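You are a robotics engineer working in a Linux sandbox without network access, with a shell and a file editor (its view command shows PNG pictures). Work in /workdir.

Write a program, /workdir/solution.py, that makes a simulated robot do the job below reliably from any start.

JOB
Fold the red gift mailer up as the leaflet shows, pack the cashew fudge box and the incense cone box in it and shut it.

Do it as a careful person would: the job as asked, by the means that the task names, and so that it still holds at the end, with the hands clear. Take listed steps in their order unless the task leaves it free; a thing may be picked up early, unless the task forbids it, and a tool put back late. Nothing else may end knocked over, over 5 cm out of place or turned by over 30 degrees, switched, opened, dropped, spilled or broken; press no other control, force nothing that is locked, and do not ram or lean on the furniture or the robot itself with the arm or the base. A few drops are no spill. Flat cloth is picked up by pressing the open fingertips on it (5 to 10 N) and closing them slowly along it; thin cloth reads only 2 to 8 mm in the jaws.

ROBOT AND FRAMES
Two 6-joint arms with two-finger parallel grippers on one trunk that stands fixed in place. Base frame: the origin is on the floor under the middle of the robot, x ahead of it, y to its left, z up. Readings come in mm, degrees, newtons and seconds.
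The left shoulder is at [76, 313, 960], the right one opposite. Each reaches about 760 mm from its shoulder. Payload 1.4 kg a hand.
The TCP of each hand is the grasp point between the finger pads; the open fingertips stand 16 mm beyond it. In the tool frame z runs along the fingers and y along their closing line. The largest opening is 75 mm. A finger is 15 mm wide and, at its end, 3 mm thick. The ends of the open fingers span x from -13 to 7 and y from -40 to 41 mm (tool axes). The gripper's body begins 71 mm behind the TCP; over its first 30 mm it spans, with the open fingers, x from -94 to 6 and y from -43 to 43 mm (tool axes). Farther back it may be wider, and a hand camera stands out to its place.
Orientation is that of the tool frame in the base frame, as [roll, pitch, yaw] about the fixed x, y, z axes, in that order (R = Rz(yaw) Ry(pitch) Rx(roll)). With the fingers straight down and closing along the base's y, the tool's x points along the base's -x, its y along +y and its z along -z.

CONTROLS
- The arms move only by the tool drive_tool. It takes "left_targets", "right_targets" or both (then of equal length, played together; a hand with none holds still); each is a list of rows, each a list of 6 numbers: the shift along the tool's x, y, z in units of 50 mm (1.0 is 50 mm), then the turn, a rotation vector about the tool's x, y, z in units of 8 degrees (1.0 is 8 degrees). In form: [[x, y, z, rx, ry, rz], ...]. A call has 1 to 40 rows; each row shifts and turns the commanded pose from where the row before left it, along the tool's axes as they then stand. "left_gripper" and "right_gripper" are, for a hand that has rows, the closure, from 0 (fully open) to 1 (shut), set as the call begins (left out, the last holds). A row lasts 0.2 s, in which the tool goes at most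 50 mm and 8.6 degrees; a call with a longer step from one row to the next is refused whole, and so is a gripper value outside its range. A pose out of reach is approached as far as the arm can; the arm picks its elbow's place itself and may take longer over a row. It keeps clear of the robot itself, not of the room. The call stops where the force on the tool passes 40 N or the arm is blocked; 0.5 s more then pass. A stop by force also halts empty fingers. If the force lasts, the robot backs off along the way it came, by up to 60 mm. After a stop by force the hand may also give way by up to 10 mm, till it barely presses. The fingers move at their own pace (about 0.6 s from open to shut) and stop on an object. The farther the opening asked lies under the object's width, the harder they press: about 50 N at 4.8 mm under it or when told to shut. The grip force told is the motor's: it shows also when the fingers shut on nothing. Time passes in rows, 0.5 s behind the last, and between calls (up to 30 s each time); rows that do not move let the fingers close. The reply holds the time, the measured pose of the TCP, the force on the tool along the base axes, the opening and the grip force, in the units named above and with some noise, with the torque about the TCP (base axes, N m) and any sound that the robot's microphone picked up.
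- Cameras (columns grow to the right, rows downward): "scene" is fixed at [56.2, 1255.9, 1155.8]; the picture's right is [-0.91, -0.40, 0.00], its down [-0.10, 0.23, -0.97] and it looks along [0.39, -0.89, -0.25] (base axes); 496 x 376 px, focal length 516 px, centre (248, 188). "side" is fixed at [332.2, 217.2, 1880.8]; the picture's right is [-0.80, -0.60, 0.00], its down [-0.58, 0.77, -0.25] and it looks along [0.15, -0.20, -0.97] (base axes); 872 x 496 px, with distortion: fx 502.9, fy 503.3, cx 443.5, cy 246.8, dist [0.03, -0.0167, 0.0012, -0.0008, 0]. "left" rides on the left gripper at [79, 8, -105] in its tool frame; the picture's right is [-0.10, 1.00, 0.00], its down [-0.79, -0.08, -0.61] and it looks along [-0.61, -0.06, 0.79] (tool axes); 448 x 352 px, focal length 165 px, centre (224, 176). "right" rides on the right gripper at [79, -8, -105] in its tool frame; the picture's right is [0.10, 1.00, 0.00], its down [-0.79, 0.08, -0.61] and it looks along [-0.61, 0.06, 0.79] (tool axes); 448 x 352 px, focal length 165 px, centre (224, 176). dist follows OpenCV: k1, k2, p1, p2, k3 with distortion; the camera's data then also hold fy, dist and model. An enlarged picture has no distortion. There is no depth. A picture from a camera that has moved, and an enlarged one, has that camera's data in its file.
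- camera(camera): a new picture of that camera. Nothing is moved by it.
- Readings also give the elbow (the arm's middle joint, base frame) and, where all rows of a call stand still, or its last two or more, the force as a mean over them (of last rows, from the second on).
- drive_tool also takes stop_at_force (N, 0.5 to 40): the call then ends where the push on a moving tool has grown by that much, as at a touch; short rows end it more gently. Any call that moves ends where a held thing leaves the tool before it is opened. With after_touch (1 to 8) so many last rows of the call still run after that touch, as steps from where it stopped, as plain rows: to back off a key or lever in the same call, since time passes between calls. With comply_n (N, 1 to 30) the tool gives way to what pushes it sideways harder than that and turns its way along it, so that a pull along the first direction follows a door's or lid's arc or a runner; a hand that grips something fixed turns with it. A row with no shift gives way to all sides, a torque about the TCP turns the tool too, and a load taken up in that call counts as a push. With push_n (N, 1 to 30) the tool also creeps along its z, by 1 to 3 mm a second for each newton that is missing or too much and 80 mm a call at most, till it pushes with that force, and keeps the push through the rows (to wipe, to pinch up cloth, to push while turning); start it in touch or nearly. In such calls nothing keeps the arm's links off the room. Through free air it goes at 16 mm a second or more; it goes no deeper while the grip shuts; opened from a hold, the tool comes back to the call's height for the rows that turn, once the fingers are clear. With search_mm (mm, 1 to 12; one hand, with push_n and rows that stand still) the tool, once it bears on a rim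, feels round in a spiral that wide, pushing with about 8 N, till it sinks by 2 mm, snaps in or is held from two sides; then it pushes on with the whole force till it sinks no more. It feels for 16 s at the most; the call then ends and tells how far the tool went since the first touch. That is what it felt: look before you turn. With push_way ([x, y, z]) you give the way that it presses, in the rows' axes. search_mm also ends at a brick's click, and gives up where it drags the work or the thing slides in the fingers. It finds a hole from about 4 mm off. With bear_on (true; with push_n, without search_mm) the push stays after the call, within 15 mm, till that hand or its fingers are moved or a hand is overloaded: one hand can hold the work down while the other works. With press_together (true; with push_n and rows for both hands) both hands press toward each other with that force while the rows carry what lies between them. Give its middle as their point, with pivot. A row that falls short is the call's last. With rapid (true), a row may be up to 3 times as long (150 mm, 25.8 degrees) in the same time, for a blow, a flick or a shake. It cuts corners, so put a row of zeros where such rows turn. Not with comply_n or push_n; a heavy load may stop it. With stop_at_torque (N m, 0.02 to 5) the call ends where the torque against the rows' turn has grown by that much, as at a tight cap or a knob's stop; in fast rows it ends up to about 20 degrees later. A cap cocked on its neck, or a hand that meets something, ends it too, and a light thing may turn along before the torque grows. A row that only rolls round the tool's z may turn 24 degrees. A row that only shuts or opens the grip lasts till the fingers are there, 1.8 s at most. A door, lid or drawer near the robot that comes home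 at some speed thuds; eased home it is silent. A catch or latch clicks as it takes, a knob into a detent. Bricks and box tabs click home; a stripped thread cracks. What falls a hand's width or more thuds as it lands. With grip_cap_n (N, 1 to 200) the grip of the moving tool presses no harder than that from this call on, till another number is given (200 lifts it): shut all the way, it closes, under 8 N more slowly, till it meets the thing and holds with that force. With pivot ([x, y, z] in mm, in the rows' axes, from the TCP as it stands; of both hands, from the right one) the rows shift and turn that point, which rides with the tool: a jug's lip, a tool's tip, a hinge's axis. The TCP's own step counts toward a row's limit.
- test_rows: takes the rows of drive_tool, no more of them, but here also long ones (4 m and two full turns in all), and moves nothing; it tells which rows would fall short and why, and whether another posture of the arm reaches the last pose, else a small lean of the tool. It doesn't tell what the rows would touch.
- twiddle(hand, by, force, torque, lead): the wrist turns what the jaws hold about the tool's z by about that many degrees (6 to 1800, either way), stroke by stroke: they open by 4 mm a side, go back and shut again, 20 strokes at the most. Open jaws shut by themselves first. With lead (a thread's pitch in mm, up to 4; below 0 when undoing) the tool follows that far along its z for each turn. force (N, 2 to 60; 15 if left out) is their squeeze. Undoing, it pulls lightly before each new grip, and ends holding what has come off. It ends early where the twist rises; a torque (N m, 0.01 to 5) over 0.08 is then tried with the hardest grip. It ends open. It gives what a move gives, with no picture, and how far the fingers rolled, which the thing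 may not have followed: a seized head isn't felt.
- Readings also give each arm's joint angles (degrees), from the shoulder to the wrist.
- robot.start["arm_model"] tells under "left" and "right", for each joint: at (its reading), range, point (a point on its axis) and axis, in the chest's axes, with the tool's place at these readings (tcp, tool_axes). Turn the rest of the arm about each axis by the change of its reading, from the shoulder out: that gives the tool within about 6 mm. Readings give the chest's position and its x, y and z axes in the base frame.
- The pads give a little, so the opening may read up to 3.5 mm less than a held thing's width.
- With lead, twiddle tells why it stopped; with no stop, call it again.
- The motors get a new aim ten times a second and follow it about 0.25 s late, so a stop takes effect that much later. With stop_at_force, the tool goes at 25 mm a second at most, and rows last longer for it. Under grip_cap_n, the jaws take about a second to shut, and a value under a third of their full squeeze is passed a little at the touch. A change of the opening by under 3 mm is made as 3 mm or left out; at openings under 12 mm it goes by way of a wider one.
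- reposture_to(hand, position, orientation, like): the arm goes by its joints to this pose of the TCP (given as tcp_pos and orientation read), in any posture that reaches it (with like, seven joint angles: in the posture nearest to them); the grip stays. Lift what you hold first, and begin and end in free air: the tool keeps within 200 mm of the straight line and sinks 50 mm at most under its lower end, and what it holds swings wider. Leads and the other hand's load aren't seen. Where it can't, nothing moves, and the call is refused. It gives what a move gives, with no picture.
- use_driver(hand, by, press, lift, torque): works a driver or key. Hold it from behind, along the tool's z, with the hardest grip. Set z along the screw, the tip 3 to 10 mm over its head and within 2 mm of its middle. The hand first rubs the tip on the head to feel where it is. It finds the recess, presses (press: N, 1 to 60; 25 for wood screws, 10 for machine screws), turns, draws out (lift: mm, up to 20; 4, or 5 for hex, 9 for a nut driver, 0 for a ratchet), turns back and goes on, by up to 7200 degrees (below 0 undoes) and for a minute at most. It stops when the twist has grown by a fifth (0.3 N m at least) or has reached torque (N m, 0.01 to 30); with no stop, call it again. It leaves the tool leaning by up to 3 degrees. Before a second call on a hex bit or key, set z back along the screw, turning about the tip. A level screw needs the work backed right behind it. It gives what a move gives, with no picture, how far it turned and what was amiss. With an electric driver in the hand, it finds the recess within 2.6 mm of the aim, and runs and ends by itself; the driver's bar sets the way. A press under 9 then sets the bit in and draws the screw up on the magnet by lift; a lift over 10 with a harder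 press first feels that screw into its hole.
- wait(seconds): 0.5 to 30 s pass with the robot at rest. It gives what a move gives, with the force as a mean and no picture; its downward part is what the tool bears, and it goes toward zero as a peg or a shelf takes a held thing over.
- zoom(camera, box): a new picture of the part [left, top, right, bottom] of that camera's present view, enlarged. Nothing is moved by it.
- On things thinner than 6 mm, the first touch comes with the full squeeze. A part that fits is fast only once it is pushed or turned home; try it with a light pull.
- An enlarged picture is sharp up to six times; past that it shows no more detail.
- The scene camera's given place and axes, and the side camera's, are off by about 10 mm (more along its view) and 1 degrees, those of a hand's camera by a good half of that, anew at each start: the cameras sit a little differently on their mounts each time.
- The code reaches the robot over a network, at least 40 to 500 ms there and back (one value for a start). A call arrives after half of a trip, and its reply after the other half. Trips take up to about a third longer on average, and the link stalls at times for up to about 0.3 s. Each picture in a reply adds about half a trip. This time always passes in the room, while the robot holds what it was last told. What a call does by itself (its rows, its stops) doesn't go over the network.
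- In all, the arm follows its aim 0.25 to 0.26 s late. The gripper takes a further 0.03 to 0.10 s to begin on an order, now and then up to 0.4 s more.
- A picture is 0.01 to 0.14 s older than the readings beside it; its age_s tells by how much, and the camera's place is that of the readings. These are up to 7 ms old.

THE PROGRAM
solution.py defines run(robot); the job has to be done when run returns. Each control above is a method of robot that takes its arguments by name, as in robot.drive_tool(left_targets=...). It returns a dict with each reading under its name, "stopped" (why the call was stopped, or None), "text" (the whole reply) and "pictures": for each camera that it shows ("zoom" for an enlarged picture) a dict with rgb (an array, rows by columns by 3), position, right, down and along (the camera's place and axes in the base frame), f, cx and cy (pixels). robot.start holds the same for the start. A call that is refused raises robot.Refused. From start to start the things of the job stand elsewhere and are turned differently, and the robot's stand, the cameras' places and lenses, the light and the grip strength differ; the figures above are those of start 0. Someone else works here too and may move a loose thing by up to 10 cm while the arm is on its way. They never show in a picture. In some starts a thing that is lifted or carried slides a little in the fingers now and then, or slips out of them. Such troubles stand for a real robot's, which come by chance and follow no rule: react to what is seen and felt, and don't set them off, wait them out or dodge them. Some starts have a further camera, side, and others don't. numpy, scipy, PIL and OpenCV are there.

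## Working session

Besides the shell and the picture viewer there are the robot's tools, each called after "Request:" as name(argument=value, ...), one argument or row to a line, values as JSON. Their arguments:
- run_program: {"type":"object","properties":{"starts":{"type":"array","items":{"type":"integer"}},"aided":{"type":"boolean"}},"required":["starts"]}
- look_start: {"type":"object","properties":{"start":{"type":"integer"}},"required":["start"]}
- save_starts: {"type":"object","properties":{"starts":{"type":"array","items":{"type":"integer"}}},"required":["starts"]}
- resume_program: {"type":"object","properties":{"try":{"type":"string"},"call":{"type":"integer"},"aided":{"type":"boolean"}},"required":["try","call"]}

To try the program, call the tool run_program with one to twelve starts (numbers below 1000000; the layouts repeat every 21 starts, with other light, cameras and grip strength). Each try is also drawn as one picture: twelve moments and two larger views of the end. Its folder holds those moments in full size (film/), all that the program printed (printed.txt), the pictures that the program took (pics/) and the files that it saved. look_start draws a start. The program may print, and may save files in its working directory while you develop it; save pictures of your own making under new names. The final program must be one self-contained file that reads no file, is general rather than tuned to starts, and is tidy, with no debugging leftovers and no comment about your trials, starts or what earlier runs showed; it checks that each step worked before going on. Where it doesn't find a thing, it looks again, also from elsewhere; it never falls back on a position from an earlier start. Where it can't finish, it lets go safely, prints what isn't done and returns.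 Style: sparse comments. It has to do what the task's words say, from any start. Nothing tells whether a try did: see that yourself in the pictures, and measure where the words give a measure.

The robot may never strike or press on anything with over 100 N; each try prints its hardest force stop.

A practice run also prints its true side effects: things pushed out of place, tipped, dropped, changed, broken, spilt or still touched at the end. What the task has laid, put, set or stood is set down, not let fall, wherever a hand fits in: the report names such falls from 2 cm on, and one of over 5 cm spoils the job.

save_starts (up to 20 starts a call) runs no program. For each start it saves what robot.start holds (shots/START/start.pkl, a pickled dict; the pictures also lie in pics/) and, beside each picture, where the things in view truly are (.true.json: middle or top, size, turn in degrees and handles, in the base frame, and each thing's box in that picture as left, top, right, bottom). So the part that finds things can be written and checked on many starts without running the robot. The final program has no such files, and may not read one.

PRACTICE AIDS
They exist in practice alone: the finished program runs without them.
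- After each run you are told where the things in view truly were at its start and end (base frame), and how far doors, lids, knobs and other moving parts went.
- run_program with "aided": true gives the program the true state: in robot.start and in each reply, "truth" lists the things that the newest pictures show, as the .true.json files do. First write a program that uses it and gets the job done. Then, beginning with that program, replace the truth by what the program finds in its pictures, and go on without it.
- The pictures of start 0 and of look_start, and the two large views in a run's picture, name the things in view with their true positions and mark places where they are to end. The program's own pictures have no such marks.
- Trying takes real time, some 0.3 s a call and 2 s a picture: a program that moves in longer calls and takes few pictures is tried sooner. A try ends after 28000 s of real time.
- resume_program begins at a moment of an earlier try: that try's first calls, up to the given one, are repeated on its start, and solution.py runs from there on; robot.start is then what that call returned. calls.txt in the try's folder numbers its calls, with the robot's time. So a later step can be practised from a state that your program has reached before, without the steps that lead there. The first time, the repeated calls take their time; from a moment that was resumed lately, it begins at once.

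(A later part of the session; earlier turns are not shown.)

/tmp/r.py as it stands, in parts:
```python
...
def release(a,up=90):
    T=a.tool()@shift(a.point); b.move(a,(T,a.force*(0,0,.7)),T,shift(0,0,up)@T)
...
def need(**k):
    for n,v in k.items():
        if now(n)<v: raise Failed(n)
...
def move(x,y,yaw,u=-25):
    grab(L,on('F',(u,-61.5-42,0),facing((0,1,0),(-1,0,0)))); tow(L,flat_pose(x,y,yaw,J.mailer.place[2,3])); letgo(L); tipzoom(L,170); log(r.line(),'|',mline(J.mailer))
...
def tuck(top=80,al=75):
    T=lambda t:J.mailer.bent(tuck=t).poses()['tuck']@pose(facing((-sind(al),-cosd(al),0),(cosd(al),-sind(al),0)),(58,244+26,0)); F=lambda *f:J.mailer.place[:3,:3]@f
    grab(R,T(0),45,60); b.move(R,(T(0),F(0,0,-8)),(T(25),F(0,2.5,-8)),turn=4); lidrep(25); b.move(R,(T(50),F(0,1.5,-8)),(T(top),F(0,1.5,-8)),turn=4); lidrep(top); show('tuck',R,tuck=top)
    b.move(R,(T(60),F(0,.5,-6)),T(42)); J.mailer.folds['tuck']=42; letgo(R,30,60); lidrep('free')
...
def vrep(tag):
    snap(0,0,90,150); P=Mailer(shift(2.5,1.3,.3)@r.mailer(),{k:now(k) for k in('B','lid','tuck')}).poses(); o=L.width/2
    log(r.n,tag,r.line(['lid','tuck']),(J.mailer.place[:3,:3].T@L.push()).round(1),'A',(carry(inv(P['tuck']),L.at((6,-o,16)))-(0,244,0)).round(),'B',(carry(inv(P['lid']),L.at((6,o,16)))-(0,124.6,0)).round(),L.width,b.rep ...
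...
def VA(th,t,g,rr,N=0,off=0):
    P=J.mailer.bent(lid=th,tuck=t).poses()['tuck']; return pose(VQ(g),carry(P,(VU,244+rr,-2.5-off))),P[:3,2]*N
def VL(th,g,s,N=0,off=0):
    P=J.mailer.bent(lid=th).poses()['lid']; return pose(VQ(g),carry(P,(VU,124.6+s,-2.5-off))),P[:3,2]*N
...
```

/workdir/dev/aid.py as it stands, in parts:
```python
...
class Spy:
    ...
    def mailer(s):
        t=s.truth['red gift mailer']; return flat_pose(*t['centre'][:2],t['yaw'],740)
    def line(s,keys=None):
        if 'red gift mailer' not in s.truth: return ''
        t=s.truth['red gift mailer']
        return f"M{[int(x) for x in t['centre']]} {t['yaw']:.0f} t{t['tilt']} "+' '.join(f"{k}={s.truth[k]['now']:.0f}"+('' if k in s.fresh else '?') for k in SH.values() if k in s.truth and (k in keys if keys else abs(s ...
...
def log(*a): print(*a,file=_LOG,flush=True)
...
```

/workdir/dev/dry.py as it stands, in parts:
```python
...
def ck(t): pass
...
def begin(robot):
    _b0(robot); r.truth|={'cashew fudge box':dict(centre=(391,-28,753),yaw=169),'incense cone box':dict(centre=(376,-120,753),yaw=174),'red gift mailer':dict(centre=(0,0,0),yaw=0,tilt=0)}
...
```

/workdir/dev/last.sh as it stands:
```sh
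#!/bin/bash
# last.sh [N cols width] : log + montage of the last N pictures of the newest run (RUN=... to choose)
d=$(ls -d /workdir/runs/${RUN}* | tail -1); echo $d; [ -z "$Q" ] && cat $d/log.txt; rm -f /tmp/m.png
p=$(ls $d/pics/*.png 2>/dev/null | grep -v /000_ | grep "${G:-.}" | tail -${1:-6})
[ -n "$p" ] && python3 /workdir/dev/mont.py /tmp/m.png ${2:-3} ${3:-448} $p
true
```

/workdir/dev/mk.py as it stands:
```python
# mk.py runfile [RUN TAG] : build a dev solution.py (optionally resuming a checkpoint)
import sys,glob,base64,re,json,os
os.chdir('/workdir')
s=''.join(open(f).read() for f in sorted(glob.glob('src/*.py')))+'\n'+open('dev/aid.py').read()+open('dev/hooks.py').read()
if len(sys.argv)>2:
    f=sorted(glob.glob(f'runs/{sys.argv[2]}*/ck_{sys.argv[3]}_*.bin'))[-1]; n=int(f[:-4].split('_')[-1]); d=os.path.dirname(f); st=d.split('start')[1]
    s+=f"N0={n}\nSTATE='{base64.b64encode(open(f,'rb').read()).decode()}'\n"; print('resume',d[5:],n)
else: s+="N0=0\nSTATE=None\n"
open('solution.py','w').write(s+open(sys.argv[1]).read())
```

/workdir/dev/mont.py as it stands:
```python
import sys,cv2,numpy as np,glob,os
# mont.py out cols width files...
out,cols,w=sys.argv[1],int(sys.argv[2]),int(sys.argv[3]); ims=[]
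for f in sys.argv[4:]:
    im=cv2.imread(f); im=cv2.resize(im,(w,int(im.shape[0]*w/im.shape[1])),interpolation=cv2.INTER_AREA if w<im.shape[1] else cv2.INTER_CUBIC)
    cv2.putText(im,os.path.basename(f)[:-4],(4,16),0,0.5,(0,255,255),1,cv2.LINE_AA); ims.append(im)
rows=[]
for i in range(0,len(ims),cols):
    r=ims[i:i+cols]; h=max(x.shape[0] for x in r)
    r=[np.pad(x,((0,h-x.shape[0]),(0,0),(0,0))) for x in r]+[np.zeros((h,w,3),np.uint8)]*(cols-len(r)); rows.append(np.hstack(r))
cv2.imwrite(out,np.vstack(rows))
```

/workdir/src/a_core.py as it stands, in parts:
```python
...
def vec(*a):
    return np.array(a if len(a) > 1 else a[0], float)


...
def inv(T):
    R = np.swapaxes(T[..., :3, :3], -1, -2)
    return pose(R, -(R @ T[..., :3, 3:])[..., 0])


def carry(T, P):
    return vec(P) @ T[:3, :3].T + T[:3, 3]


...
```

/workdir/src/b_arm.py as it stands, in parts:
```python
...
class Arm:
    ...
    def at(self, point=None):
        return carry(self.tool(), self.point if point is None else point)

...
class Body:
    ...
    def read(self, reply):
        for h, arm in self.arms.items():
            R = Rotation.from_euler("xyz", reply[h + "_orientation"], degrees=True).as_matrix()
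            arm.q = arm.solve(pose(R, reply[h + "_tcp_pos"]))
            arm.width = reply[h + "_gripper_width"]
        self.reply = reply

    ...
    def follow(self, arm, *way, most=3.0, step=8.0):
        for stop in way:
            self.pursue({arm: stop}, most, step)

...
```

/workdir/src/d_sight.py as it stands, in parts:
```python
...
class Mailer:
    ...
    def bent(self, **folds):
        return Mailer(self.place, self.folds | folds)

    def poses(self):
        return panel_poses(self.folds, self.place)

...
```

Request:
resume_program(
  try="074_start28",
  call=425,
  aided=true,
)

```text
start 28: the program ran to its end; ended at 891 s after 53 calls; force stops 0; side effects: none; picture: runs/078_start28/film.png
truly, at the start (base frame, mm): red gift mailer middle [498.0, 224.0, 741.0], turned -60.0 degrees; cashew fudge box middle [391.0, -28.0, 753.0], turned 169.0 degrees; red gift mailer inside top [502.0, 226.0, 743.0], turned -60.0 degrees; incense cone box middle [376.0, -120.0, 752.0], turned 174.0 degrees; red gift mailer left front ear middle [355.0, 288.0, 741.0], turned to -0.0 degrees (shut 90.0, open 0.0); red gift mailer front wall middle [418.0, 177.0, 741.0], turned to 0.0 degrees (shut 90.0, open 0.0); red gift mailer left outer wall middle [431.0, 341.0, 741.0], turned to 0.0 degrees (shut 90.0, open 0.0); red gift mailer left wall top middle [413.0, 371.0, 741.0], turned to 0.0 degrees (shut 90.0, open 0.0); red gift mailer left inner wall middle [396.0, 400.0, 741.0], turned to 0.0 degrees (shut 90.0, open 0.0); red gift mailer left back ear middle [514.0, 380.0, 741.0], turned to 0.0 degrees (shut 90.0, open 0.0); red gift mailer right front ear middle [483.0, 67.0, 741.0], turned to -0.0 degrees (shut 90.0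, open 0.0); red gift mailer back wall middle [579.0, 270.0, 741.0], turned to -0.0 degrees (shut 90.0, open 0.0); red gift mailer right outer wall middle [566.0, 107.0, 741.0], turned to 0.0 degrees (shut 90.0, open 0.0); red gift mailer right wall top middle [583.0, 77.0, 741.0], turned to 0.0 degrees (shut 90.0, open 0.0); gold gift tray middle [384.0, -72.0, 746.0], turned 171.0 degrees; red gift mailer left lid wing middle [601.0, 416.0, 741.0], turned to 0.0 degrees (shut 90.0, open 0.0)
truly, at the end (base frame, mm): red gift mailer middle [429.0, 191.0, 741.0], turned -11.0 degrees; cashew fudge box middle [436.0, 220.0, 752.0], turned -8.0 degrees; red gift mailer inside top [430.0, 195.0, 743.0], turned -11.0 degrees; incense cone box middle [424.0, 161.0, 751.0], turned -10.0 degrees; red gift mailer tuck flap middle [418.0, 129.0, 863.0], turned to 60.2 degrees (shut 90.0, open 0.0); red gift mailer lid middle [431.0, 202.0, 839.0], turned to 53.1 degrees (shut 90.0, open 0.0); red gift mailer left lid wing middle [339.0, 205.0, 821.0], turned to 92.2 degrees (shut 90.0, open 0.0); red gift mailer left wall top middle [331.0, 209.0, 805.0], turned to 81.1 degrees (shut 90.0, open 0.0); red gift mailer front wall middle [418.0, 131.0, 773.0], turned to 91.0 degrees (shut 90.0, open 0.0); red gift mailer right lid wing middle [518.0, 171.0, 821.0], turned to 93.5 degrees (shut 90.0, open 0.0); red gift mailer left inner wall middle [334.0, 209.0, 775.0], turned to 98.2 degrees (shut 90.0, open 0.0); red gift mailer right wall top middle [528.0, 173.0, 805.0], turned to 80.8 degrees (shut 90.0, open 0.0); red gift mailer left outer wall middle [327.0, 210.0, 773.0], turned to 89.6 degrees (shut 90.0, open 0.0); red gift mailer back wall middle [440.0, 251.0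, 773.0], turned to 91.2 degrees (shut 90.0, open 0.0); red gift mailer right inner wall middle [524.0, 173.0, 775.0], turned to 98.5 degrees (shut 90.0, open 0.0); red gift mailer right outer wall middle [531.0, 172.0, 773.0], turned to 89.6 degrees (shut 90.0, open 0.0)
truly, parts that move: red gift mailer left front ear turns from 90 (shut) to 0 (open) degrees: -0 at the start, -0 to -0 on the way, -0 at the end; red gift mailer front wall turns from 90 (shut) to 0 (open) degrees: 0 at the start, 0 to 91.2 on the way, 91 at the end; red gift mailer left outer wall turns from 90 (shut) to 0 (open) degrees: 0 at the start, 0 to 89.6 on the way, 89.6 at the end; red gift mailer left wall top turns from 90 (shut) to 0 (open) degrees: 0 at the start, 0 to 81.1 on the way, 81.1 at the end; red gift mailer left inner wall turns from 90 (shut) to 0 (open) degrees: 0 at the start, 0 to 98.3 on the way, 98.2 at the end; red gift mailer left back ear turns from 90 (shut) to 0 (open) degrees: 0 at the start, 0 to 89.6 on the way, 89.6 at the end; red gift mailer right front ear turns from 90 (shut) to 0 (open) degrees: -0 at the start, -0 to -0 on the way, -0 at the end; red gift mailer back wall turns from 90 (shut) to 0 (open) degrees: -0 at the start, -0 to 91.2 on the way, 91.2 at the end
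```

```bash
cd /workdir && G=zoom dev/last.sh 16 4 380 | grep -v snap
```

```text
/workdir/runs/078_start28
[434.5 202.3 740.3] -11.0 F=89 B=90 earFL=90 earBL=90 wingL=92 outerL=90 topL=81 innerL=98 earFR=90 earBR=90 wingR=94 outerR=90 topR=81 innerR=98
== ck P7 431 46s
434 grab 2.2
436 25 M[432, 201, 742] -11 t0 lid=2 tuck=20 [-0.9  2.8 -6.5] A [-19.  18.  -1.] B [-19. 138.   3.] 2.2 53.1
438 80 M[432, 201, 743] -11 t1 lid=2 tuck=78 [-0.2  1.4 -6.7] A [-18.  16.   1.] B [-18. 124.  15.] 2.2 53.1
442 free M[431, 200, 741] -11 t0 lid=0 tuck=38 [-1.9 -0.8  0.6] A [-61.  58.  18.] B [-61. 175.  28.] 30.0 0.1
[433.5 201.3 740.3] -11.0 F=89 B=90 tuck=38 earFL=90 earBL=90 wingL=92 outerL=90 topL=81 innerL=98 earFR=90 earBR=90 wingR=94 outerR=90 topR=81 innerR=98
== ck tuck 443 77s
446 (0, 38.4) M[431, 200, 741] -11 t0 lid=1 tuck=38 [ 0.5 -0.4 -0.4] A [-15.  45.  -5.] B [-15. 114. -37.] 74.7 0.0
448 (10, 44.4) M[431, 200, 741] -11 t0 lid=8 tuck=45 [ 0.5 -1.8 -2.4] A [-15.  42.  -4.] B [-14.  99. -27.] 75.1 0.2
450 (14, 68) M[431, 200, 741] -11 t0 lid=12 tuck=70 [-0.3 -0.4 -4.5] A [-15.  40.  -3.] B [-15.  79. -13.] 75.1 0.1
452 (10, 92) M[431, 200, 741] -11 t0 lid=9 tuck=96 [-0.6  1.  -5.5] A [-15.  38.  -0.] B [-16.  63. -16.] 75.1 0.5
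454 (7, 113) M[431, 200, 741] -11 t0 lid=5 tuck=115 [-0.4  1.3 -5. ] A [-15.  38.   1.] B [-16.  54. -23.] 75.1 0.5
456 closed M[431, 200, 741] -11 t0 lid=4 tuck=126 [ 0.   0.3 -4.1] A [-15.  40.  -1.] B [-15.  65. -10.] 53.3 1.1
== ck vee 456 97s
458 16 M[431, 200, 741] -11 t0 lid=11 tuck=123 [-0.2 -1.  -4. ] A [-16.  47.  -2.] B [-15.  64.  -3.] 53.3 1.0
460 26 M[430, 197, 741] -11 t0 lid=20 tuck=122 [-0.4 -1.9 -4.5] A [-16.  47.  -3.] B [-16.  65.  -1.] 53.3 1.9
462 38 M[430, 197, 741] -11 t0 lid=32 tuck=122 [-0.3 -0.8 -3.9] A [-16.  48.  -2.] B [-16.  64.  -1.] 53.3 1.9
464 50 M[430, 197, 741] -11 t0 lid=44 tuck=122 [-0.1 -0.  -4. ] A [-16.  47.  -2.] B [-16.  64.  -1.] 53.3 2.8
466 60 M[430, 197, 741] -11 t0 lid=54 tuck=122 [ 0.4  0.3 -4.5] A [-16.  47.  -2.] B [-16.  64.  -2.] 53.3 2.8
468 68 M[430, 197, 741] -11 t0 lid=64 tuck=122 [ 0.5  0.5 -5.3] A [-16.  46.  -1.] B [-16.  63.  -2.] 53.3 2.6
== ck in 468 116s
s 68.69330729406437
470 open M[430, 198, 741] -11 t0 lid=46 tuck=104 [  2.4  -2.7 -14.5] A [-15.  62.   1.] B [-16.  58.  -1.] 75.1 0.6
472 7 M[429, 191, 741] -11 t0 lid=86 tuck=56 [ 0.6 -0.  -9.2] A [-17.  10.  -9.] B [-16.  58.  -1.] 74.7 0.0
474 13 M[429, 191, 741] -11 t0 lid=86 tuck=52 [  0.5   0.  -14.8] A [-18.  11.  -8.] B [-16.  58.   0.] 74.7 0.1
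476 22 M[429, 191, 741] -11 t0 lid=87 tuck=49 [  0.   -0.  -22.7] A [-21.  13.  -6.] B [-20.  58.   2.] 75.1 0.0
== ck down 476 132s
478 end M[429, 191, 741] -11 t0 lid=53 tuck=60 [-0.7 -0.2 -0.3] A [-18.  25. -32.] B [-16.  99. -39.] 75.1 0.0
```

View /tmp/m.png

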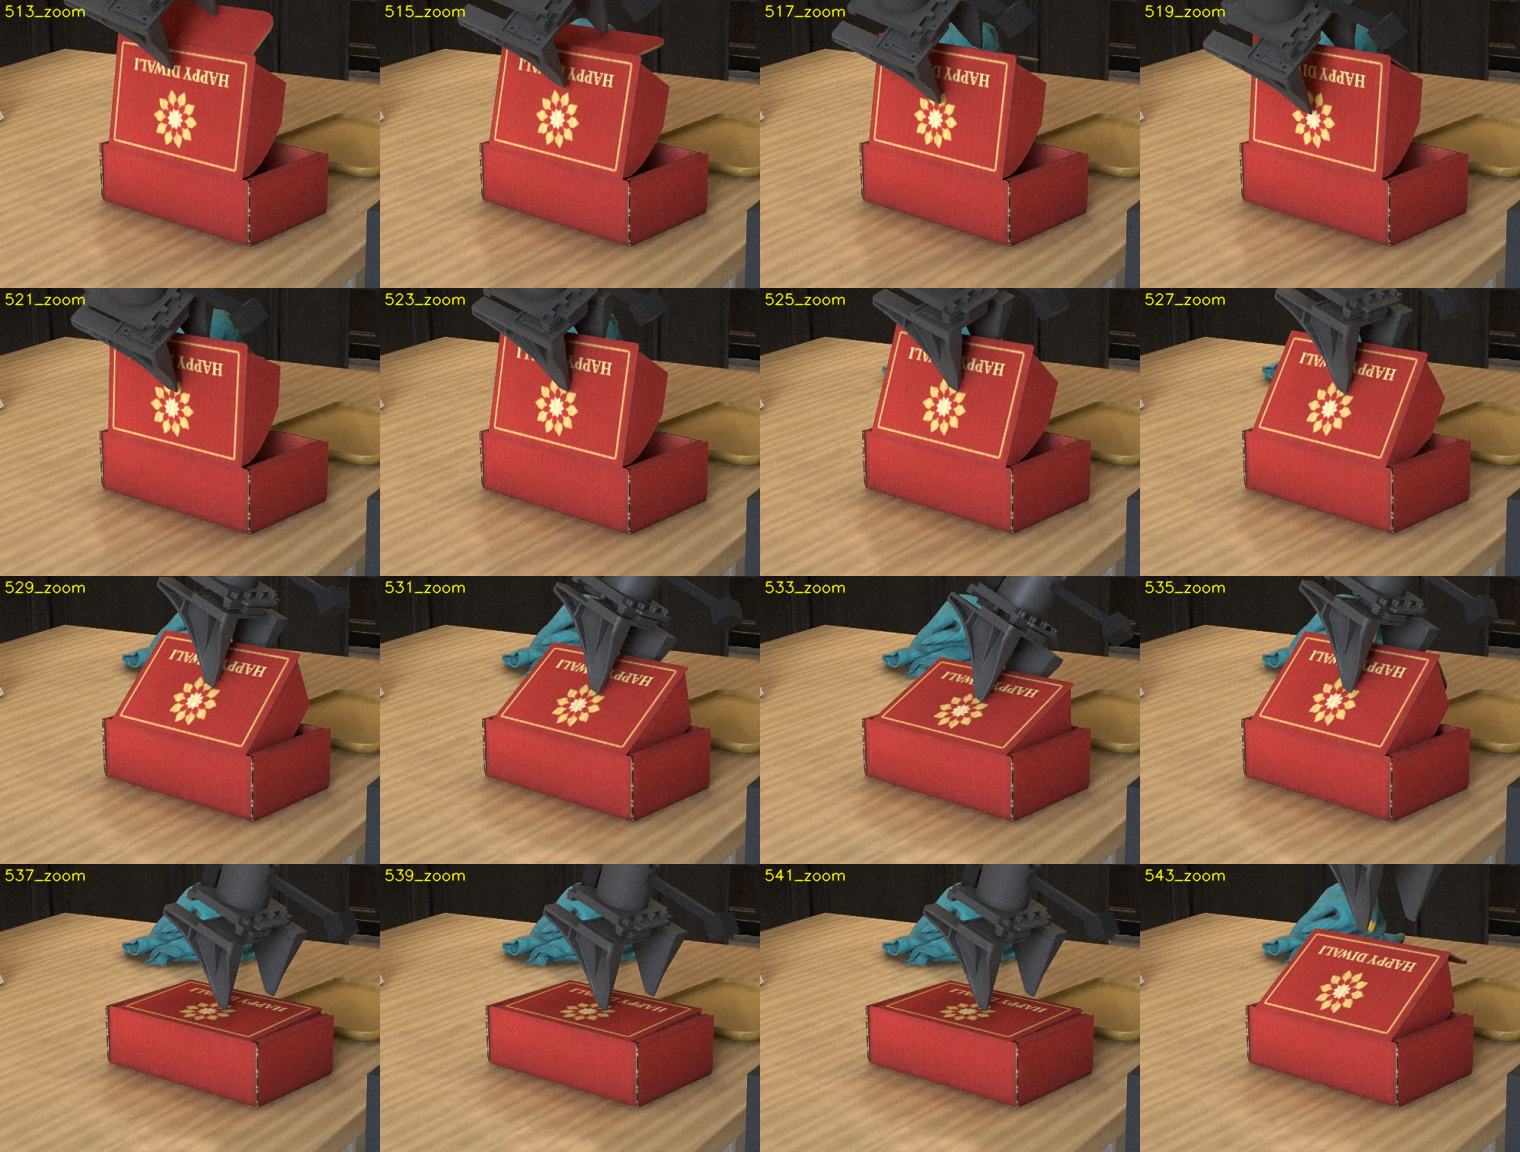

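```bash
cd /workdir
cat >> dev/y2.py <<'E'
def vee2():
    F=lambda *f:J.mailer.place[:3,:3]@f
    b.follow(L,(VA(78,116,-33,41)[0],F(0,.5,-4.5))); vrep(78)
    L.point=vec(6,26.5,16); s=carry(inv(J.mailer.bent(lid=75).poses()['lid']),L.at())[1]-124.6; log('s',s)
    b.move(L,VL(76,-18,s,6.5),turn=4); vrep('roll')
    L.opening=60; L.point=vec(6,30,16); b.move(L,VL(77,0,s,6.5),turn=5); vrep('up')
    L.opening=75; L.point=vec(6,37.5,16); b.move(L,VL(78,4,s,6.5),rest=1); vrep('open'); need(lid=70)
    for N in(7,13,22): b.move(L,VL(90,4,s,N),step=4,rest=1); vrep(N)
    ck('down'); release(L); vrep('end'); r.wait(seconds=20); vrep('later')
E
cat dev/y1.py dev/y2.py > /tmp/r.py; cat >> /tmp/r.py <<'E'
def run(robot):
    begin(robot); vee2()
E
python3 dev/mk.py /tmp/r.py 078 in; EYE='(1,.1,.2)' python3 dev/dry.py
```

```text
resume 078_start28 468
dry ok
```

Request:
resume_program(
  try="078_start28",
  call=468,
  aided=true,
)

```text
start 28: the program ran to its end; ended at 914 s after 18 calls; force stops 0; side effects: none; picture: runs/079_start28/film.png
truly, at the start (base frame, mm): red gift mailer middle [498.0, 224.0, 741.0], turned -60.0 degrees; cashew fudge box middle [391.0, -28.0, 753.0], turned 169.0 degrees; red gift mailer inside top [502.0, 226.0, 743.0], turned -60.0 degrees; incense cone box middle [376.0, -120.0, 752.0], turned 174.0 degrees; red gift mailer left front ear middle [355.0, 288.0, 741.0], turned to -0.0 degrees (shut 90.0, open 0.0); red gift mailer front wall middle [418.0, 177.0, 741.0], turned to 0.0 degrees (shut 90.0, open 0.0); red gift mailer left outer wall middle [431.0, 341.0, 741.0], turned to 0.0 degrees (shut 90.0, open 0.0); red gift mailer left wall top middle [413.0, 371.0, 741.0], turned to 0.0 degrees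 (shut 90.0, open 0.0); red gift mailer left inner wall middle [396.0, 400.0, 741.0], turned to 0.0 degrees (shut 90.0, open 0.0); red gift mailer left back ear middle [514.0, 380.0, 741.0], turned to 0.0 degrees (shut 90.0, open 0.0); red gift mailer right front ear middle [483.0, 67.0, 741.0], turned to -0.0 degrees (shut 90.0, open 0.0); red gift mailer back wall middle [579.0, 270.0, 741.0], turned to -0.0 degrees (shut 90.0, open 0.0); red gift mailer right outer wall middle [566.0, 107.0, 741.0], turned to 0.0 degrees (shut 90.0, open 0.0); red gift mailer right wall top middle [583.0, 77.0, 741.0], turned to 0.0 degrees (shut 90.0, open 0.0); gold gift tray middle [384.0, -72.0, 746.0], turned 171.0 degrees; red gift mailer left lid wing middle [601.0, 416.0, 741.0], turned to 0.0 degrees (shut 90.0, open 0.0)
truly, at the end (base frame, mm): red gift mailer middle [429.0, 196.0, 741.0], turned -11.0 degrees; cashew fudge box middle [437.0, 225.0, 752.0], turned -9.0 degrees; red gift mailer inside top [430.0, 200.0, 743.0], turned -11.0 degrees; incense cone box middle [424.0, 167.0, 751.0], turned -10.0 degrees; red gift mailer lid middle [429.0, 196.0, 802.0], turned to 91.0 degrees (shut 90.0, open 0.0); red gift mailer left wall top middle [331.0, 215.0, 805.0], turned to 81.1 degrees (shut 90.0, open 0.0); red gift mailer front wall middle [417.0, 135.0, 773.0], turned to 89.2 degrees (shut 90.0, open 0.0); red gift mailer tuck flap middle [418.0, 138.0, 772.0], turned to 88.6 degrees (shut 90.0, open 0.0); red gift mailer left lid wing middle [340.0, 214.0, 779.0], turned to 92.2 degrees (shut 90.0, open 0.0); red gift mailer left inner wall middle [335.0, 215.0, 775.0], turned to 98.2 degrees (shut 90.0, open 0.0); red gift mailer right wall top middle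 [527.0, 177.0, 805.0], turned to 80.8 degrees (shut 90.0, open 0.0); red gift mailer left outer wall middle [328.0, 216.0, 773.0], turned to 89.6 degrees (shut 90.0, open 0.0); red gift mailer back wall middle [441.0, 256.0, 773.0], turned to 91.2 degrees (shut 90.0, open 0.0); red gift mailer right lid wing middle [518.0, 179.0, 779.0], turned to 93.5 degrees (shut 90.0, open 0.0); red gift mailer right inner wall middle [524.0, 178.0, 775.0], turned to 98.5 degrees (shut 90.0, open 0.0); red gift mailer right outer wall middle [531.0, 176.0, 773.0], turned to 89.6 degrees (shut 90.0, open 0.0)
truly, parts that move: red gift mailer left front ear turns from 90 (shut) to 0 (open) degrees: -0 at the start, -0 to -0 on the way, -0 at the end; red gift mailer front wall turns from 90 (shut) to 0 (open) degrees: 0 at the start, 0 to 90.7 on the way, 89.2 at the end; red gift mailer left outer wall turns from 90 (shut) to 0 (open) degrees: 0 at the start, 0 to 89.6 on the way, 89.6 at the end; red gift mailer left wall top turns from 90 (shut) to 0 (open) degrees: 0 at the start, 0 to 81.1 on the way, 81.1 at the end; red gift mailer left inner wall turns from 90 (shut) to 0 (open) degrees: 0 at the start, 0 to 98.3 on the way, 98.2 at the end; red gift mailer left back ear turns from 90 (shut) to 0 (open) degrees: 0 at the start, 0 to 89.6 on the way, 89.6 at the end; red gift mailer right front ear turns from 90 (shut) to 0 (open) degrees: -0 at the start, -0 to -0 on the way, -0 at the end; red gift mailer back wall turns from 90 (shut) to 0 (open) degrees: -0 at the start, -0 to 91.2 on the way, 91.2 at the end
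```

```bash
cd /workdir && G=zoom dev/last.sh 8 4 380 | grep -v snap
```

```text
/workdir/runs/079_start28
470 78 M[430, 197, 741] -11 t0 lid=75 tuck=120 [ 1.4  0.7 -5.5] A [-17.  41.  -2.] B [-16.  65.  -1.] 52.5 0.0
s 69.31090609595682
472 roll M[430, 197, 741] -11 t0 lid=77 tuck=113 [-0.1 -1.2 -6.2] A [-15.  26.  -2.] B [-16.  65.  -2.] 53.3 3.9
474 up M[430, 196, 741] -11 t0 lid=80 tuck=98 [-0.6 -1.5 -4.4] A [-15.   7.  -4.] B [-16.  63.  -3.] 60.7 0.1
476 open M[429, 196, 741] -11 t0 lid=81 tuck=97 [-0.8 -1.9 -3.4] A [-15.   1. -15.] B [-16.  60.  -3.] 74.7 0.9
478 7 M[429, 196, 741] -11 t0 lid=91 tuck=89 [-0.3 -0.5 -4.9] A [-17.  -9. -16.] B [-17.  61.  -2.] 74.7 0.6
480 13 M[429, 196, 741] -11 t0 lid=91 tuck=89 [ -0.6  -0.6 -10.7] A [-17.  -8. -16.] B [-17.  61.  -1.] 74.4 0.1
482 22 M[429, 196, 741] -11 t0 lid=91 tuck=89 [ -1.   -0.6 -18.6] A [-20.  -5. -16.] B [-21.  61.   2.] 74.4 0.1
== ck down 482 25s
484 end M[429, 196, 741] -11 t0 lid=91 tuck=89 [-0.7 -0.6 -0. ] A [-16. -95. -12.] B [-16.  55. -89.] 74.7 0.1
486 later M[429, 196, 741] -11 t0 lid=91 tuck=89 [-0.7 -0.6 -0. ] A [-16. -95. -12.] B [-16.  55. -89.] 74.7 0.1
```

View /tmp/m.png

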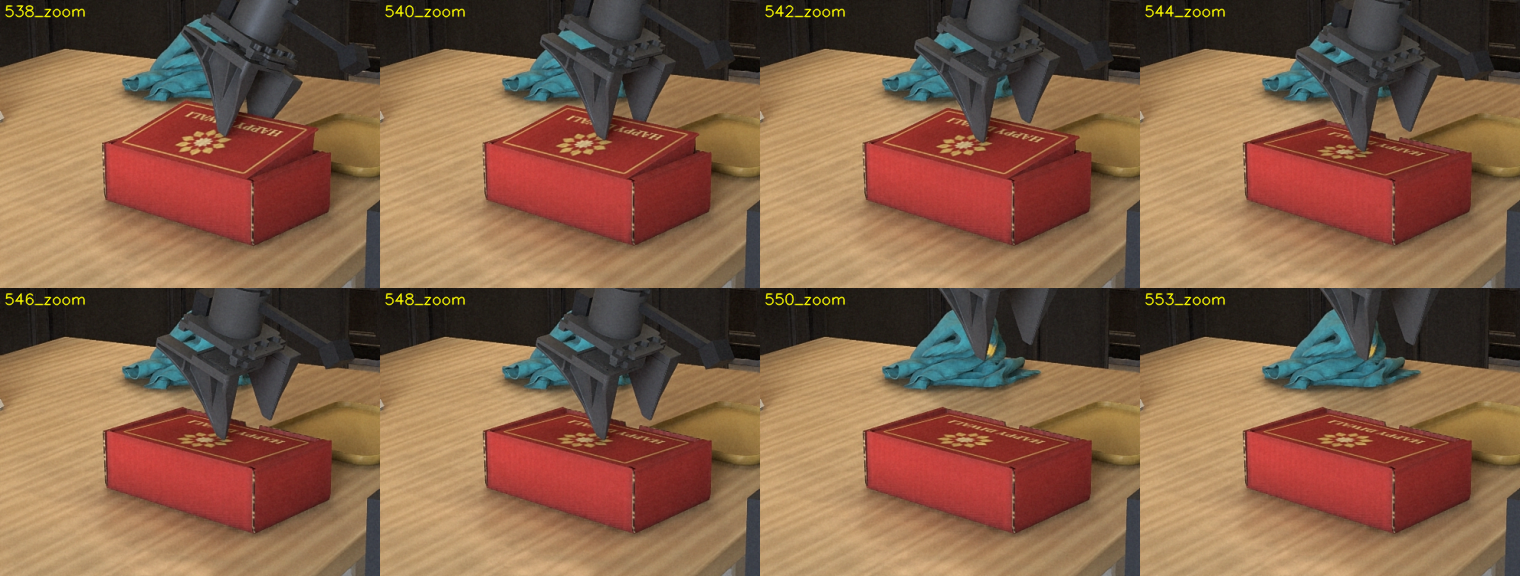

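```bash
cd /workdir
cat src/d_sight.py; ls shots | tr '\n' ' '
```

```text
# ------------------------------------------------------------------- sight

class Mailer:
    def __init__(self, place, folds=None):
        self.place = place
        self.folds = dict.fromkeys(CREASES, 0.0) | (folds or {})

    def bent(self, **folds):
        return Mailer(self.place, self.folds | folds)

    def poses(self):
        return panel_poses(self.folds, self.place)

    def dots(self, names=PANELS):
        poses = self.poses()
        return np.concatenate([carry(poses[name], PANEL_DOTS[name]) for name in names])


def rim_points():
    """Points along the panels' edges: the panel's number, the place and the edge's direction."""
    rows = []
    for i, (name, (_, _, _, outline)) in enumerate(PANELS.items()):
        for a, b in zip(outline, np.roll(outline, -1, 0)):
            n = max(1, int(norm(b - a) / 5))
            for p in a + np.outer(np.arange(n) + 0.5, b - a) / n:
                if abs(p[0]) < 234 or not 18 < abs(p[1]) < 46:
                    rows.append((i, p, unit(b - a)))
    return [np.array(column) for column in zip(*rows)]


RIM_PANEL, RIM, RIM_WAY = rim_points()


def on_panels(poses, panel, points, w=1):
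    T = np.array([poses[name] for name in PANELS])[panel]
    return (T[:, :3, :3] @ points[..., None])[..., 0] + w * T[:, :3, 3]


def redness(rgb):
    r, g, b = np.moveaxis(rgb, -1, 0)
    return (r - 1.6 * g + 0.6 * np.minimum(b, g)) / (r + g + b + 30)


def sample(image, xy, outside=0):
    xy = np.float32(np.clip(xy, -9, 9999))
    return cv2.remap(image, xy.reshape(-1, xy.shape[-2], 2), None, cv2.INTER_LINEAR,
                     borderValue=outside).reshape(xy.shape[:-1] + image.shape[2:])


class View:
    def __init__(self, picture):
        self.rgb = np.float32(picture["rgb"])
        self.f = picture["f"]
        self.centre = vec(picture["cx"], picture["cy"]) - 0.5
        self.T = pose(facing(picture["along"], picture["right"]), picture["position"])
        self.hidden = np.zeros(self.rgb.shape[:2], np.uint8)

    def project(self, P, T=None):
        d = carry(inv(self.T if T is None else T), P)
        return d[..., :2] / np.maximum(d[..., 2:], 1e-3) * self.f + self.centre

    def rays(self, xy):
        xy = (vec(xy) - self.centre) / self.f
        return np.concatenate([xy, np.ones_like(xy[..., :1])], -1) @ self.T[:3, :3].T

    def paint(self, image, corners, convex=False):
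        """Fill a polygon or a convex body, cut off just ahead of the camera."""
        d = carry(inv(self.T), corners)
        ahead = d[:, 2] > 8
        if not ahead.all():
            pairs = np.argwhere(np.outer(ahead, ~ahead)) if convex else [(i - 1, i) for i in range(len(d))]
            kept = []
            for i, j in pairs:
                if ahead[i]:
                    kept.append(d[i])
                if ahead[i] != ahead[j]:
                    kept.append(d[i] + (d[j] - d[i]) * (8 - d[i, 2]) / (d[j, 2] - d[i, 2]))
            d = vec(kept)
        if len(d):
            xy = np.int32(8 * (d[:, :2] / d[:, 2:] * self.f + self.centre))
            cv2.fillPoly(image, [cv2.convexHull(xy) if convex else xy], 255, shift=3)

    def hide(self, parts, margin):
        self.hidden[:] = 0
        for part in parts:
            self.paint(self.hidden, part, convex=True)
        self.hidden = cv2.dilate(self.hidden, np.ones((2 * margin + 1,) * 2, np.uint8))

    def sees(self, xy):
        return sample(self.hidden, xy, 255) == 0

    def rim(self, poses):
        """The outer one of the two edges of each cut, with its pixel and outward direction."""
        faces = [RIM + (0, 0, z) for z in (CARD / 2, -CARD / 2)]
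        P = [on_panels(poses, RIM_PANEL, p) for p in faces]
        x = [self.project(p) for p in P]
        along = unit(self.project(P[0] + on_panels(poses, RIM_PANEL, RIM_WAY, 0)) - x[0])
        n = along[:, ::-1] * (1, -1)
        out = self.project(P[0] + on_panels(poses, RIM_PANEL, np.cross(RIM_WAY, EZ), 0)) - x[0]
        n *= np.sign((out * n).sum(1))[:, None]
        upper = (((x[0] - x[1]) * n).sum(1) > 0)[:, None]
        return np.where(upper, *faces), np.where(upper, *x), n

    def match_outline(self, poses, reach):
        """Pair points of the mailer's silhouette with the nearest end of the red."""
        shape = np.zeros_like(self.hidden)
        for name, panel in PANELS.items():
            self.paint(shape, carry(poses[name], panel[3]))
        local, x, n = self.rim(poses)
        probes = x[:, None] + vec(2, 4, 6)[:, None] * n[:, None]
        chosen = np.flatnonzero(self.sees(x) & (sample(shape, probes) < 128).all(1))
        if not len(chosen):
            return RIM_PANEL[chosen], local[chosen], x[chosen], n[chosen], 0
        x, n = x[chosen], n[chosen]
        s = np.arange(-reach - 3, reach + 3.01, 0.5)
        line = x[:, None] + s[:, None] * n[:, None]
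        rgb, seen = sample(self.rgb, line), self.sees(line)
        red, green, level = redness(rgb), rgb[..., 1], rgb @ (1, -1.6, 0.6)
        drop = np.maximum(level[:, :-2] - level[:, 2:], 0)
        score = drop[:, 5:-5] * ((red[:, 2:-10] > 0.17) & (red[:, 10:-2] < 0.12) & seen[:, :-12] & seen[:, 12:]
                                 & (green[:, 12:] > 1.1 * green[:, :-12]))
        k = (score * (1 - 0.5 * (s[6:-6] / reach) ** 2)).argmax(1)
        rows = np.arange(len(k))
        weight = drop[rows[:, None], k[:, None] + np.arange(2, 9)] ** 2 + 1e-9
        found = x + (s[k + 6] + 0.5 * weight @ np.arange(-3, 4) / weight.sum(1))[:, None] * n
        ok = score[rows, k] > 3
        return RIM_PANEL[chosen][ok], local[chosen][ok], found[ok], n[ok], len(chosen)


def robust_step(miss, x, spread, scale):
    """One Gauss-Newton step with outliers weighed down and x held to zero within spread."""
    e = miss(x)
    J = np.stack([(miss(x + d) - e) / 0.01 for d in 0.01 * np.eye(len(x))], -1)
    step = np.zeros(len(x))
    for wide in (8, 4, 2, 1, 1, 1):
        w = 1 / ((wide * scale) ** 2 + (e + J @ step) ** 2)
        H = J.T @ (J * w[:, None]) + np.diag(spread ** -2.0)
        step = -np.linalg.solve(H, J.T @ (w * e) + x / spread ** 2)
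    return x + step, H, e + J @ step


def locate_camera(view, mailer, reaches=(24, 18, 12, 8, 5, 3, 3)):
    """Correct a view's pose by the mailer; tells how well that pins it, or None."""
    poses, guess, x = mailer.poses(), view.T, np.zeros(6)
    for reach in reaches:
        panel, local, found, n, sought = view.match_outline(poses, reach)
        if len(panel) < 40:
            break
        P = on_panels(poses, panel, local)
        x, H, e = robust_step(lambda d: ((view.project(P, guess @ nudge(d)) - found) * n).sum(1),
                              x, vec(20, 20, 20, 5, 5, 5), reach / 8)
        view.T = guess @ nudge(x)
    else:
        if (np.abs(e) < 1).sum() > max(60, 0.6 * sought):
            return H
    view.T = guess


def table_grid(z, cell):
    x, y = np.meshgrid(np.arange(0, 1000, cell), np.arange(-700, 900, cell))
    return np.stack([x, y, z + 0 * x], -1)


def spot_blank(view, z, cell=8):
    """The flat blank's rough place in one view, and how well it fits."""
    grid = table_grid(z, cell)
    xy = view.project(grid)
    red = np.float32(view.sees(xy) * np.where(redness(sample(view.rgb, xy)) > 0.16, 1, -1))
    half, best = 350 // cell, (0, None)
    for yaw in range(0, 360, 5):
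        shape = np.zeros((2 * half + 1,) * 2, np.float32)
        for panel in PANELS.values():
            cv2.fillPoly(shape, [np.int32(8 * ((panel[3] @ about(2, yaw).T)[:, :2] / cell + half))], 1, shift=3)
        pattern = 2 * shape - cv2.dilate(shape, cv2.getStructuringElement(cv2.MORPH_ELLIPSE, (11, 11)))
        score = cv2.filter2D(red, -1, pattern / np.abs(pattern).sum(), borderType=cv2.BORDER_CONSTANT)
        at = np.unravel_index(score.argmax(), score.shape)
        if score[at] > best[0]:
            best = score[at], flat_pose(*grid[at][:2], yaw, z)
    return best


APEX = vec([(6.5, -38.2, 16), (6.5, 38.2, 16)])


def find_fingertips(views, mount):
    """Pixels of the open fingers' ends, which stay dark whatever passes behind them."""
    bright = np.quantile([view.rgb @ (1, 0, -0.8) for view in views], 0.6, axis=0).astype(np.float32)
    view, tips = views[0], []
    for apex in APEX:
        x = view.project(apex, mount)
        ahead = unit(x - view.project(apex + (0, apex[1] / 12, -20), mount))
        a, b = np.meshgrid(np.arange(-28, 28, 0.25), np.arange(-34, 20, 0.25))
        xy = x + a[..., None] * ahead[::-1] * (1, -1) + b[..., None] * ahead
        patch = sample(bright, xy)
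        dark = np.uint8(patch < (np.quantile(patch, 0.04) + np.quantile(patch, 0.55)) / 2)
        labels = cv2.connectedComponents(dark)[1]
        finger = labels == 1 + np.bincount(labels[0], minlength=2)[1:].argmax()
        if not finger.any() or finger[-1].any():
            return None
        end = b[finger].max()
        tips.append(xy[finger & (b > end - 2)].mean(0) + 0.75 * ahead)
    return vec(tips)


def fit_mailer(views, guess, doubts, reaches=(24, 18, 12, 8, 5, 3, 3)):
    """The mailer's place and folds that best explain the views, and the share of its edges found."""
    names = list(doubts)
    spread = np.r_[30, 30, 15, [doubts[name] for name in names], [0.3] * 2 * len(views)]

    def state(x):
        return Mailer(guess.place @ flat_pose(*x[:3]),
                      guess.folds | {name: guess.folds[name] + d for name, d in zip(names, x[3:])})

    def miss(x):
        poses, out = state(x).poses(), []
        for view, slip, (panel, local, found, n, _) in zip(views, x[3 + len(names):].reshape(-1, 2), matches):
            out.append((((view.project(on_panels(poses, panel, local)) - found) * 165 / view.f + slip) * n).sum(1))
        return np.concatenate(out)

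    x = np.zeros(len(spread))
    for reach in reaches:
        matches = [view.match_outline(state(x).poses(), reach) for view in views]
        x, _, e = robust_step(miss, x, spread, reach / 8)
    return state(x), (np.abs(e) < 1).sum() / max(100, sum(match[-1] for match in matches))
0 1 10 1001 1002 1003 1004 1005 1006 11 12 13 14 15 16 17 18 19 2 21 22 23 24 25 26 27 28 29 3 30 4 5 500000 500001 500002 6 7 8 9 999999 
```

```bash
cd /workdir && cat > dev/lay.py <<'E'
import pickle,glob,json,numpy as np,cv2
exec(''.join(open(f).read() for f in sorted(glob.glob('/workdir/src/[abcd]*.py'))))
ims=[]
for s in range(20):
    st=pickle.load(open(f'/workdir/shots/{s}/start.pkl','rb')); c=st['pictures']['side']
    X,Y=np.meshgrid(np.arange(800,100,-3.),np.arange(700,-500,-3.),indexing='ij'); P=np.stack([X,Y,0*X+740],-1)
    d=(P-c['position'])@np.array([c['right'],c['down'],c['along']]).T
    K=np.array([[c['f'],0,c['cx']],[0,c.get('fy',c['f']),c['cy']],[0,0,1.]])
    p=cv2.projectPoints(d.reshape(-1,3),np.zeros(3),np.zeros(3),K,np.array(c.get('dist',[0]*5),float))[0].reshape(*X.shape,2).astype('f4')
    im=cv2.remap(np.ascontiguousarray(c['rgb'][...,::-1]),p,None,cv2.INTER_LINEAR)
    for x in (200,300): cv2.line(im,(0,(800-x)//3),(400,(800-x)//3),(255,255,0),1)
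    cv2.putText(im,str(s),(3,18),0,.6,(0,255,255),2); ims.append(im)
cv2.imwrite('/tmp/m.png',np.vstack([np.hstack(ims[i:i+4]) for i in range(0,20,4)])); print({k:v for k,v in c.items() if k!='rgb'})
E
python3 dev/lay.py
```

```text
{'position': array([ 531.2,  105.5, 1860.5]), 'right': array([-0.95  ,  0.3122,  0.    ]), 'down': array([ 0.3096,  0.942 , -0.1296]), 'along': array([-0.0404, -0.1231, -0.9916]), 'f': 360.3, 'cx': 443.5, 'cy': 246.8, 'fy': 360.6, 'dist': array([ 0.03  , -0.0167,  0.0012, -0.0008,  0.    ]), 'model': 'radial', 'age_s': 0.081}
```

View /tmp/m.png

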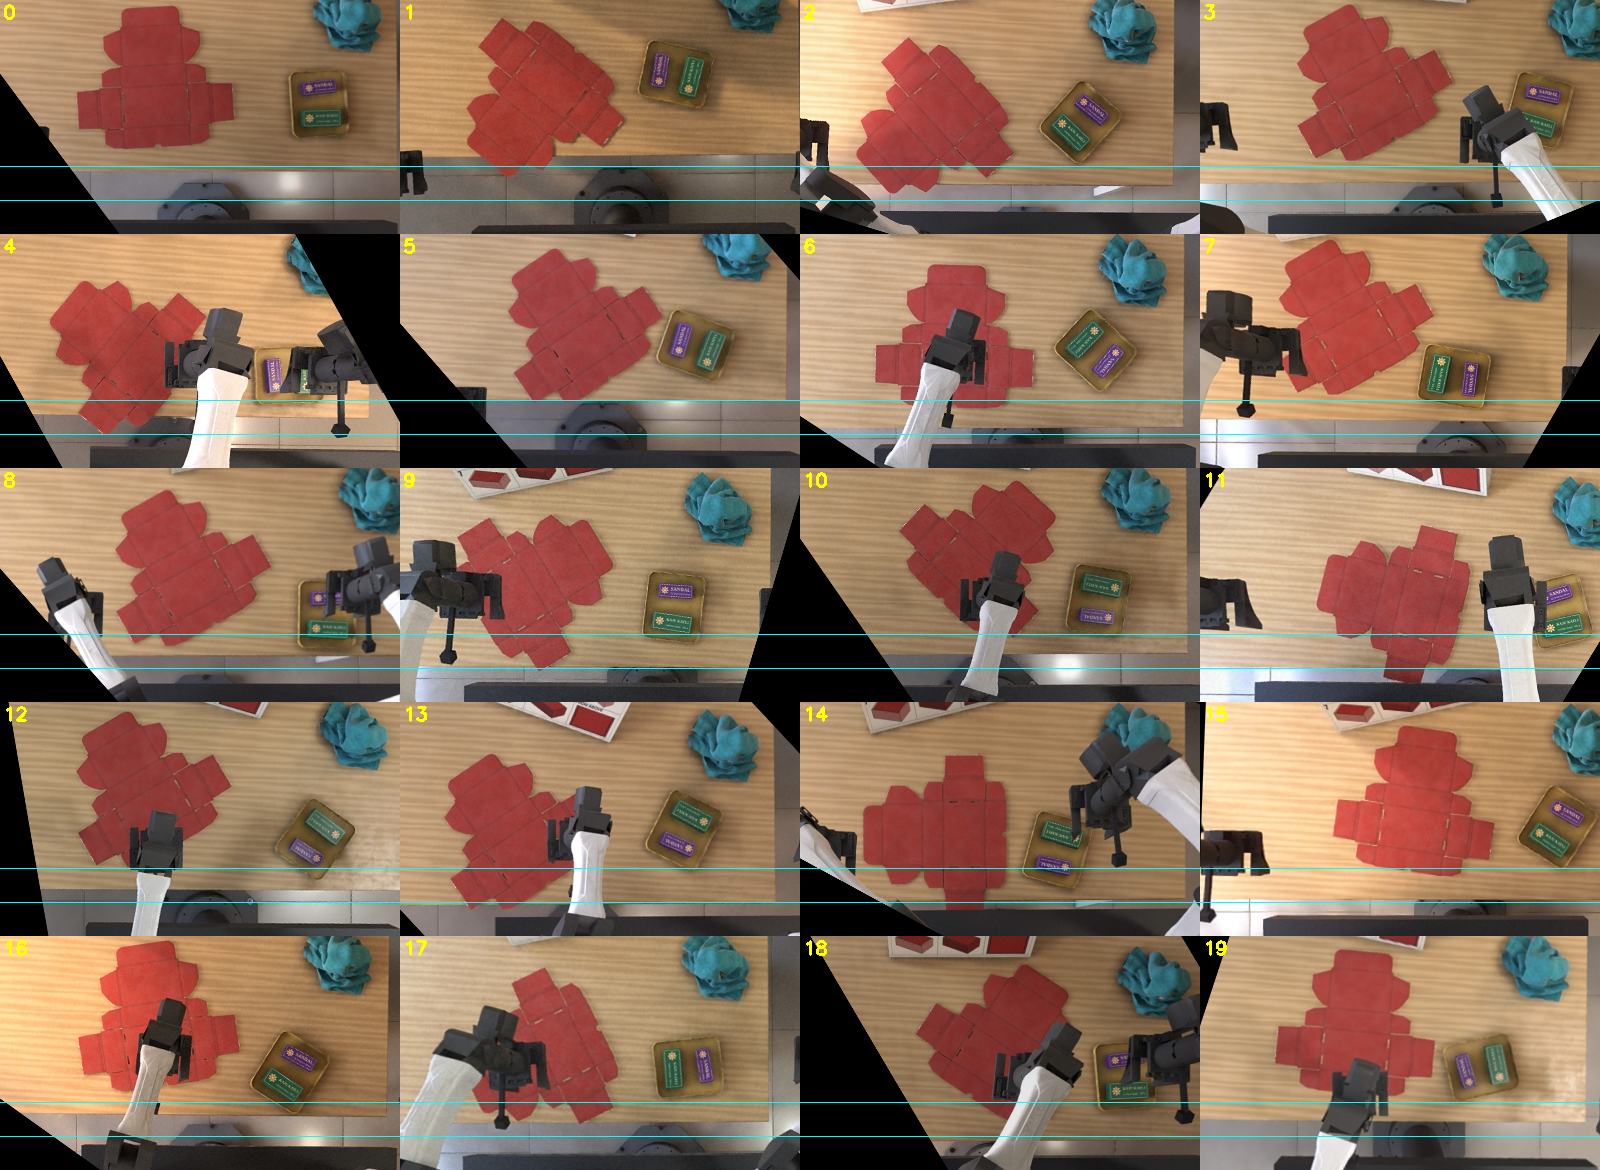

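```bash
cd /workdir && for d in runs/0[012]*; do echo -n "$d:$(ls $d/pics/*.png | wc -l):$(ls $d | grep -c -E 'bin|pkl') "; done; echo; ls runs/021*; cat runs/021*/log.txt | head; ls runs/021*/pics | head -8; cat runs/021*/pics/003*.json | head -c 600; python3 -c "
import json;print([ (t['name'],{k:v for k,v in t.items() if k!='name'}) for t in json.load(open('shots/13/pics/000_side.true.json')) if 'mailer' not in t['name']])"; df -h . | tail -1
```

```text
runs/002_start0:9:0 runs/003_start4:14:0 runs/005_start0:15:1 runs/006_start1002:8:1 runs/007_start14:16:0 runs/008_start1002:76:2 runs/008_start15:76:1 runs/008_start36:76:2 runs/009_start0:4:1 runs/009_start1:4:1 runs/010_start1002:9:0 runs/011_start1002:5:0 runs/012_start1002:8:0 runs/013_start1002:4:0 runs/014_start1002:4:0 runs/015_start1002:5:0 runs/016_start1002:8:1 runs/017_start1002:9:1 runs/018_start1002:6:0 runs/019_start1:26:1 runs/019_start1002:26:1 runs/019_start14:26:0 runs/019_start9:26:0 runs/020_start1002:26:1 runs/020_start11:26:0 runs/020_start8:26:1 runs/021_start28:31:3 runs/022_start28:12:6 runs/023_start28:6:1 runs/024_start28:15:1 runs/025_start28:9:1 runs/026_start28:22:3 runs/027_start28:13:3 runs/028_start28:20:3 runs/029_start28:8:1 
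calls.txt
ck_cal_46.bin
ck_drag_56.bin
film
film.png
fit_055.bin
log.txt
pics
printed.txt
solution.py
[501.2 226.  740.3] -59.7  M[498, 224, 741] -60 t0 
== ck cal 46 104s
48  l [-137.1   -0.1    3. ] [-140.4   -2.3    1. ] F [  0.5  -0.2 -13.6] w 74.7
49 snap F=-0 B=0 lid=0 wingL=0 earFL=-0 earFR=-0 earBL=0 earBR=-0 outerL=-0 outerR=-0 topL=0 innerL=-0
50  l [ -93.4 -184.3    3. ] [ -89.  -151.4    6. ] F [  1.5  -3.9 -13.9] w 74.4
-11.076721814940734
51 snap F=0 B=-0 lid=0 wingL=0 earFL=0 earFR=0 earBL=0 earBR=0 outerL=-0 outerR=0 topL=0 innerL=0
[459.6 200.6 740.3] -11.1 
55 fit [467.9 168.4 740.3] -28.4  q=0.96
M[462, 166, 742] -29 t0 
000_left.json
000_left.png
000_right.json
000_right.png
000_scene.json
000_scene.png
000_side.json
000_side.png
{"position": [149.4, 306.2, 1111.1], "right": [0.0826, 0.9959, 0.0373], "down": [0.4583, -0.0712, 0.8859], "along": [0.8849, -0.0561, -0.4623], "f": 164.7, "cx": 224.0, "cy": 176.0, "age_s": 0.026}/dev/vda        252G  2.5G   79G   3% /Traceback (most recent call last):
  File "<string>", line 2, in <module>
    import json;print([ (t['name'],{k:v for k,v in t.items() if k!='name'}) for t in json.load(open('shots/13/pics/000_side.true.json')) if 'mailer' not in t['name']])
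                                                                                                                                                            ~^^^^^^^^
TypeError: string indices must be integers, not 'str'
```

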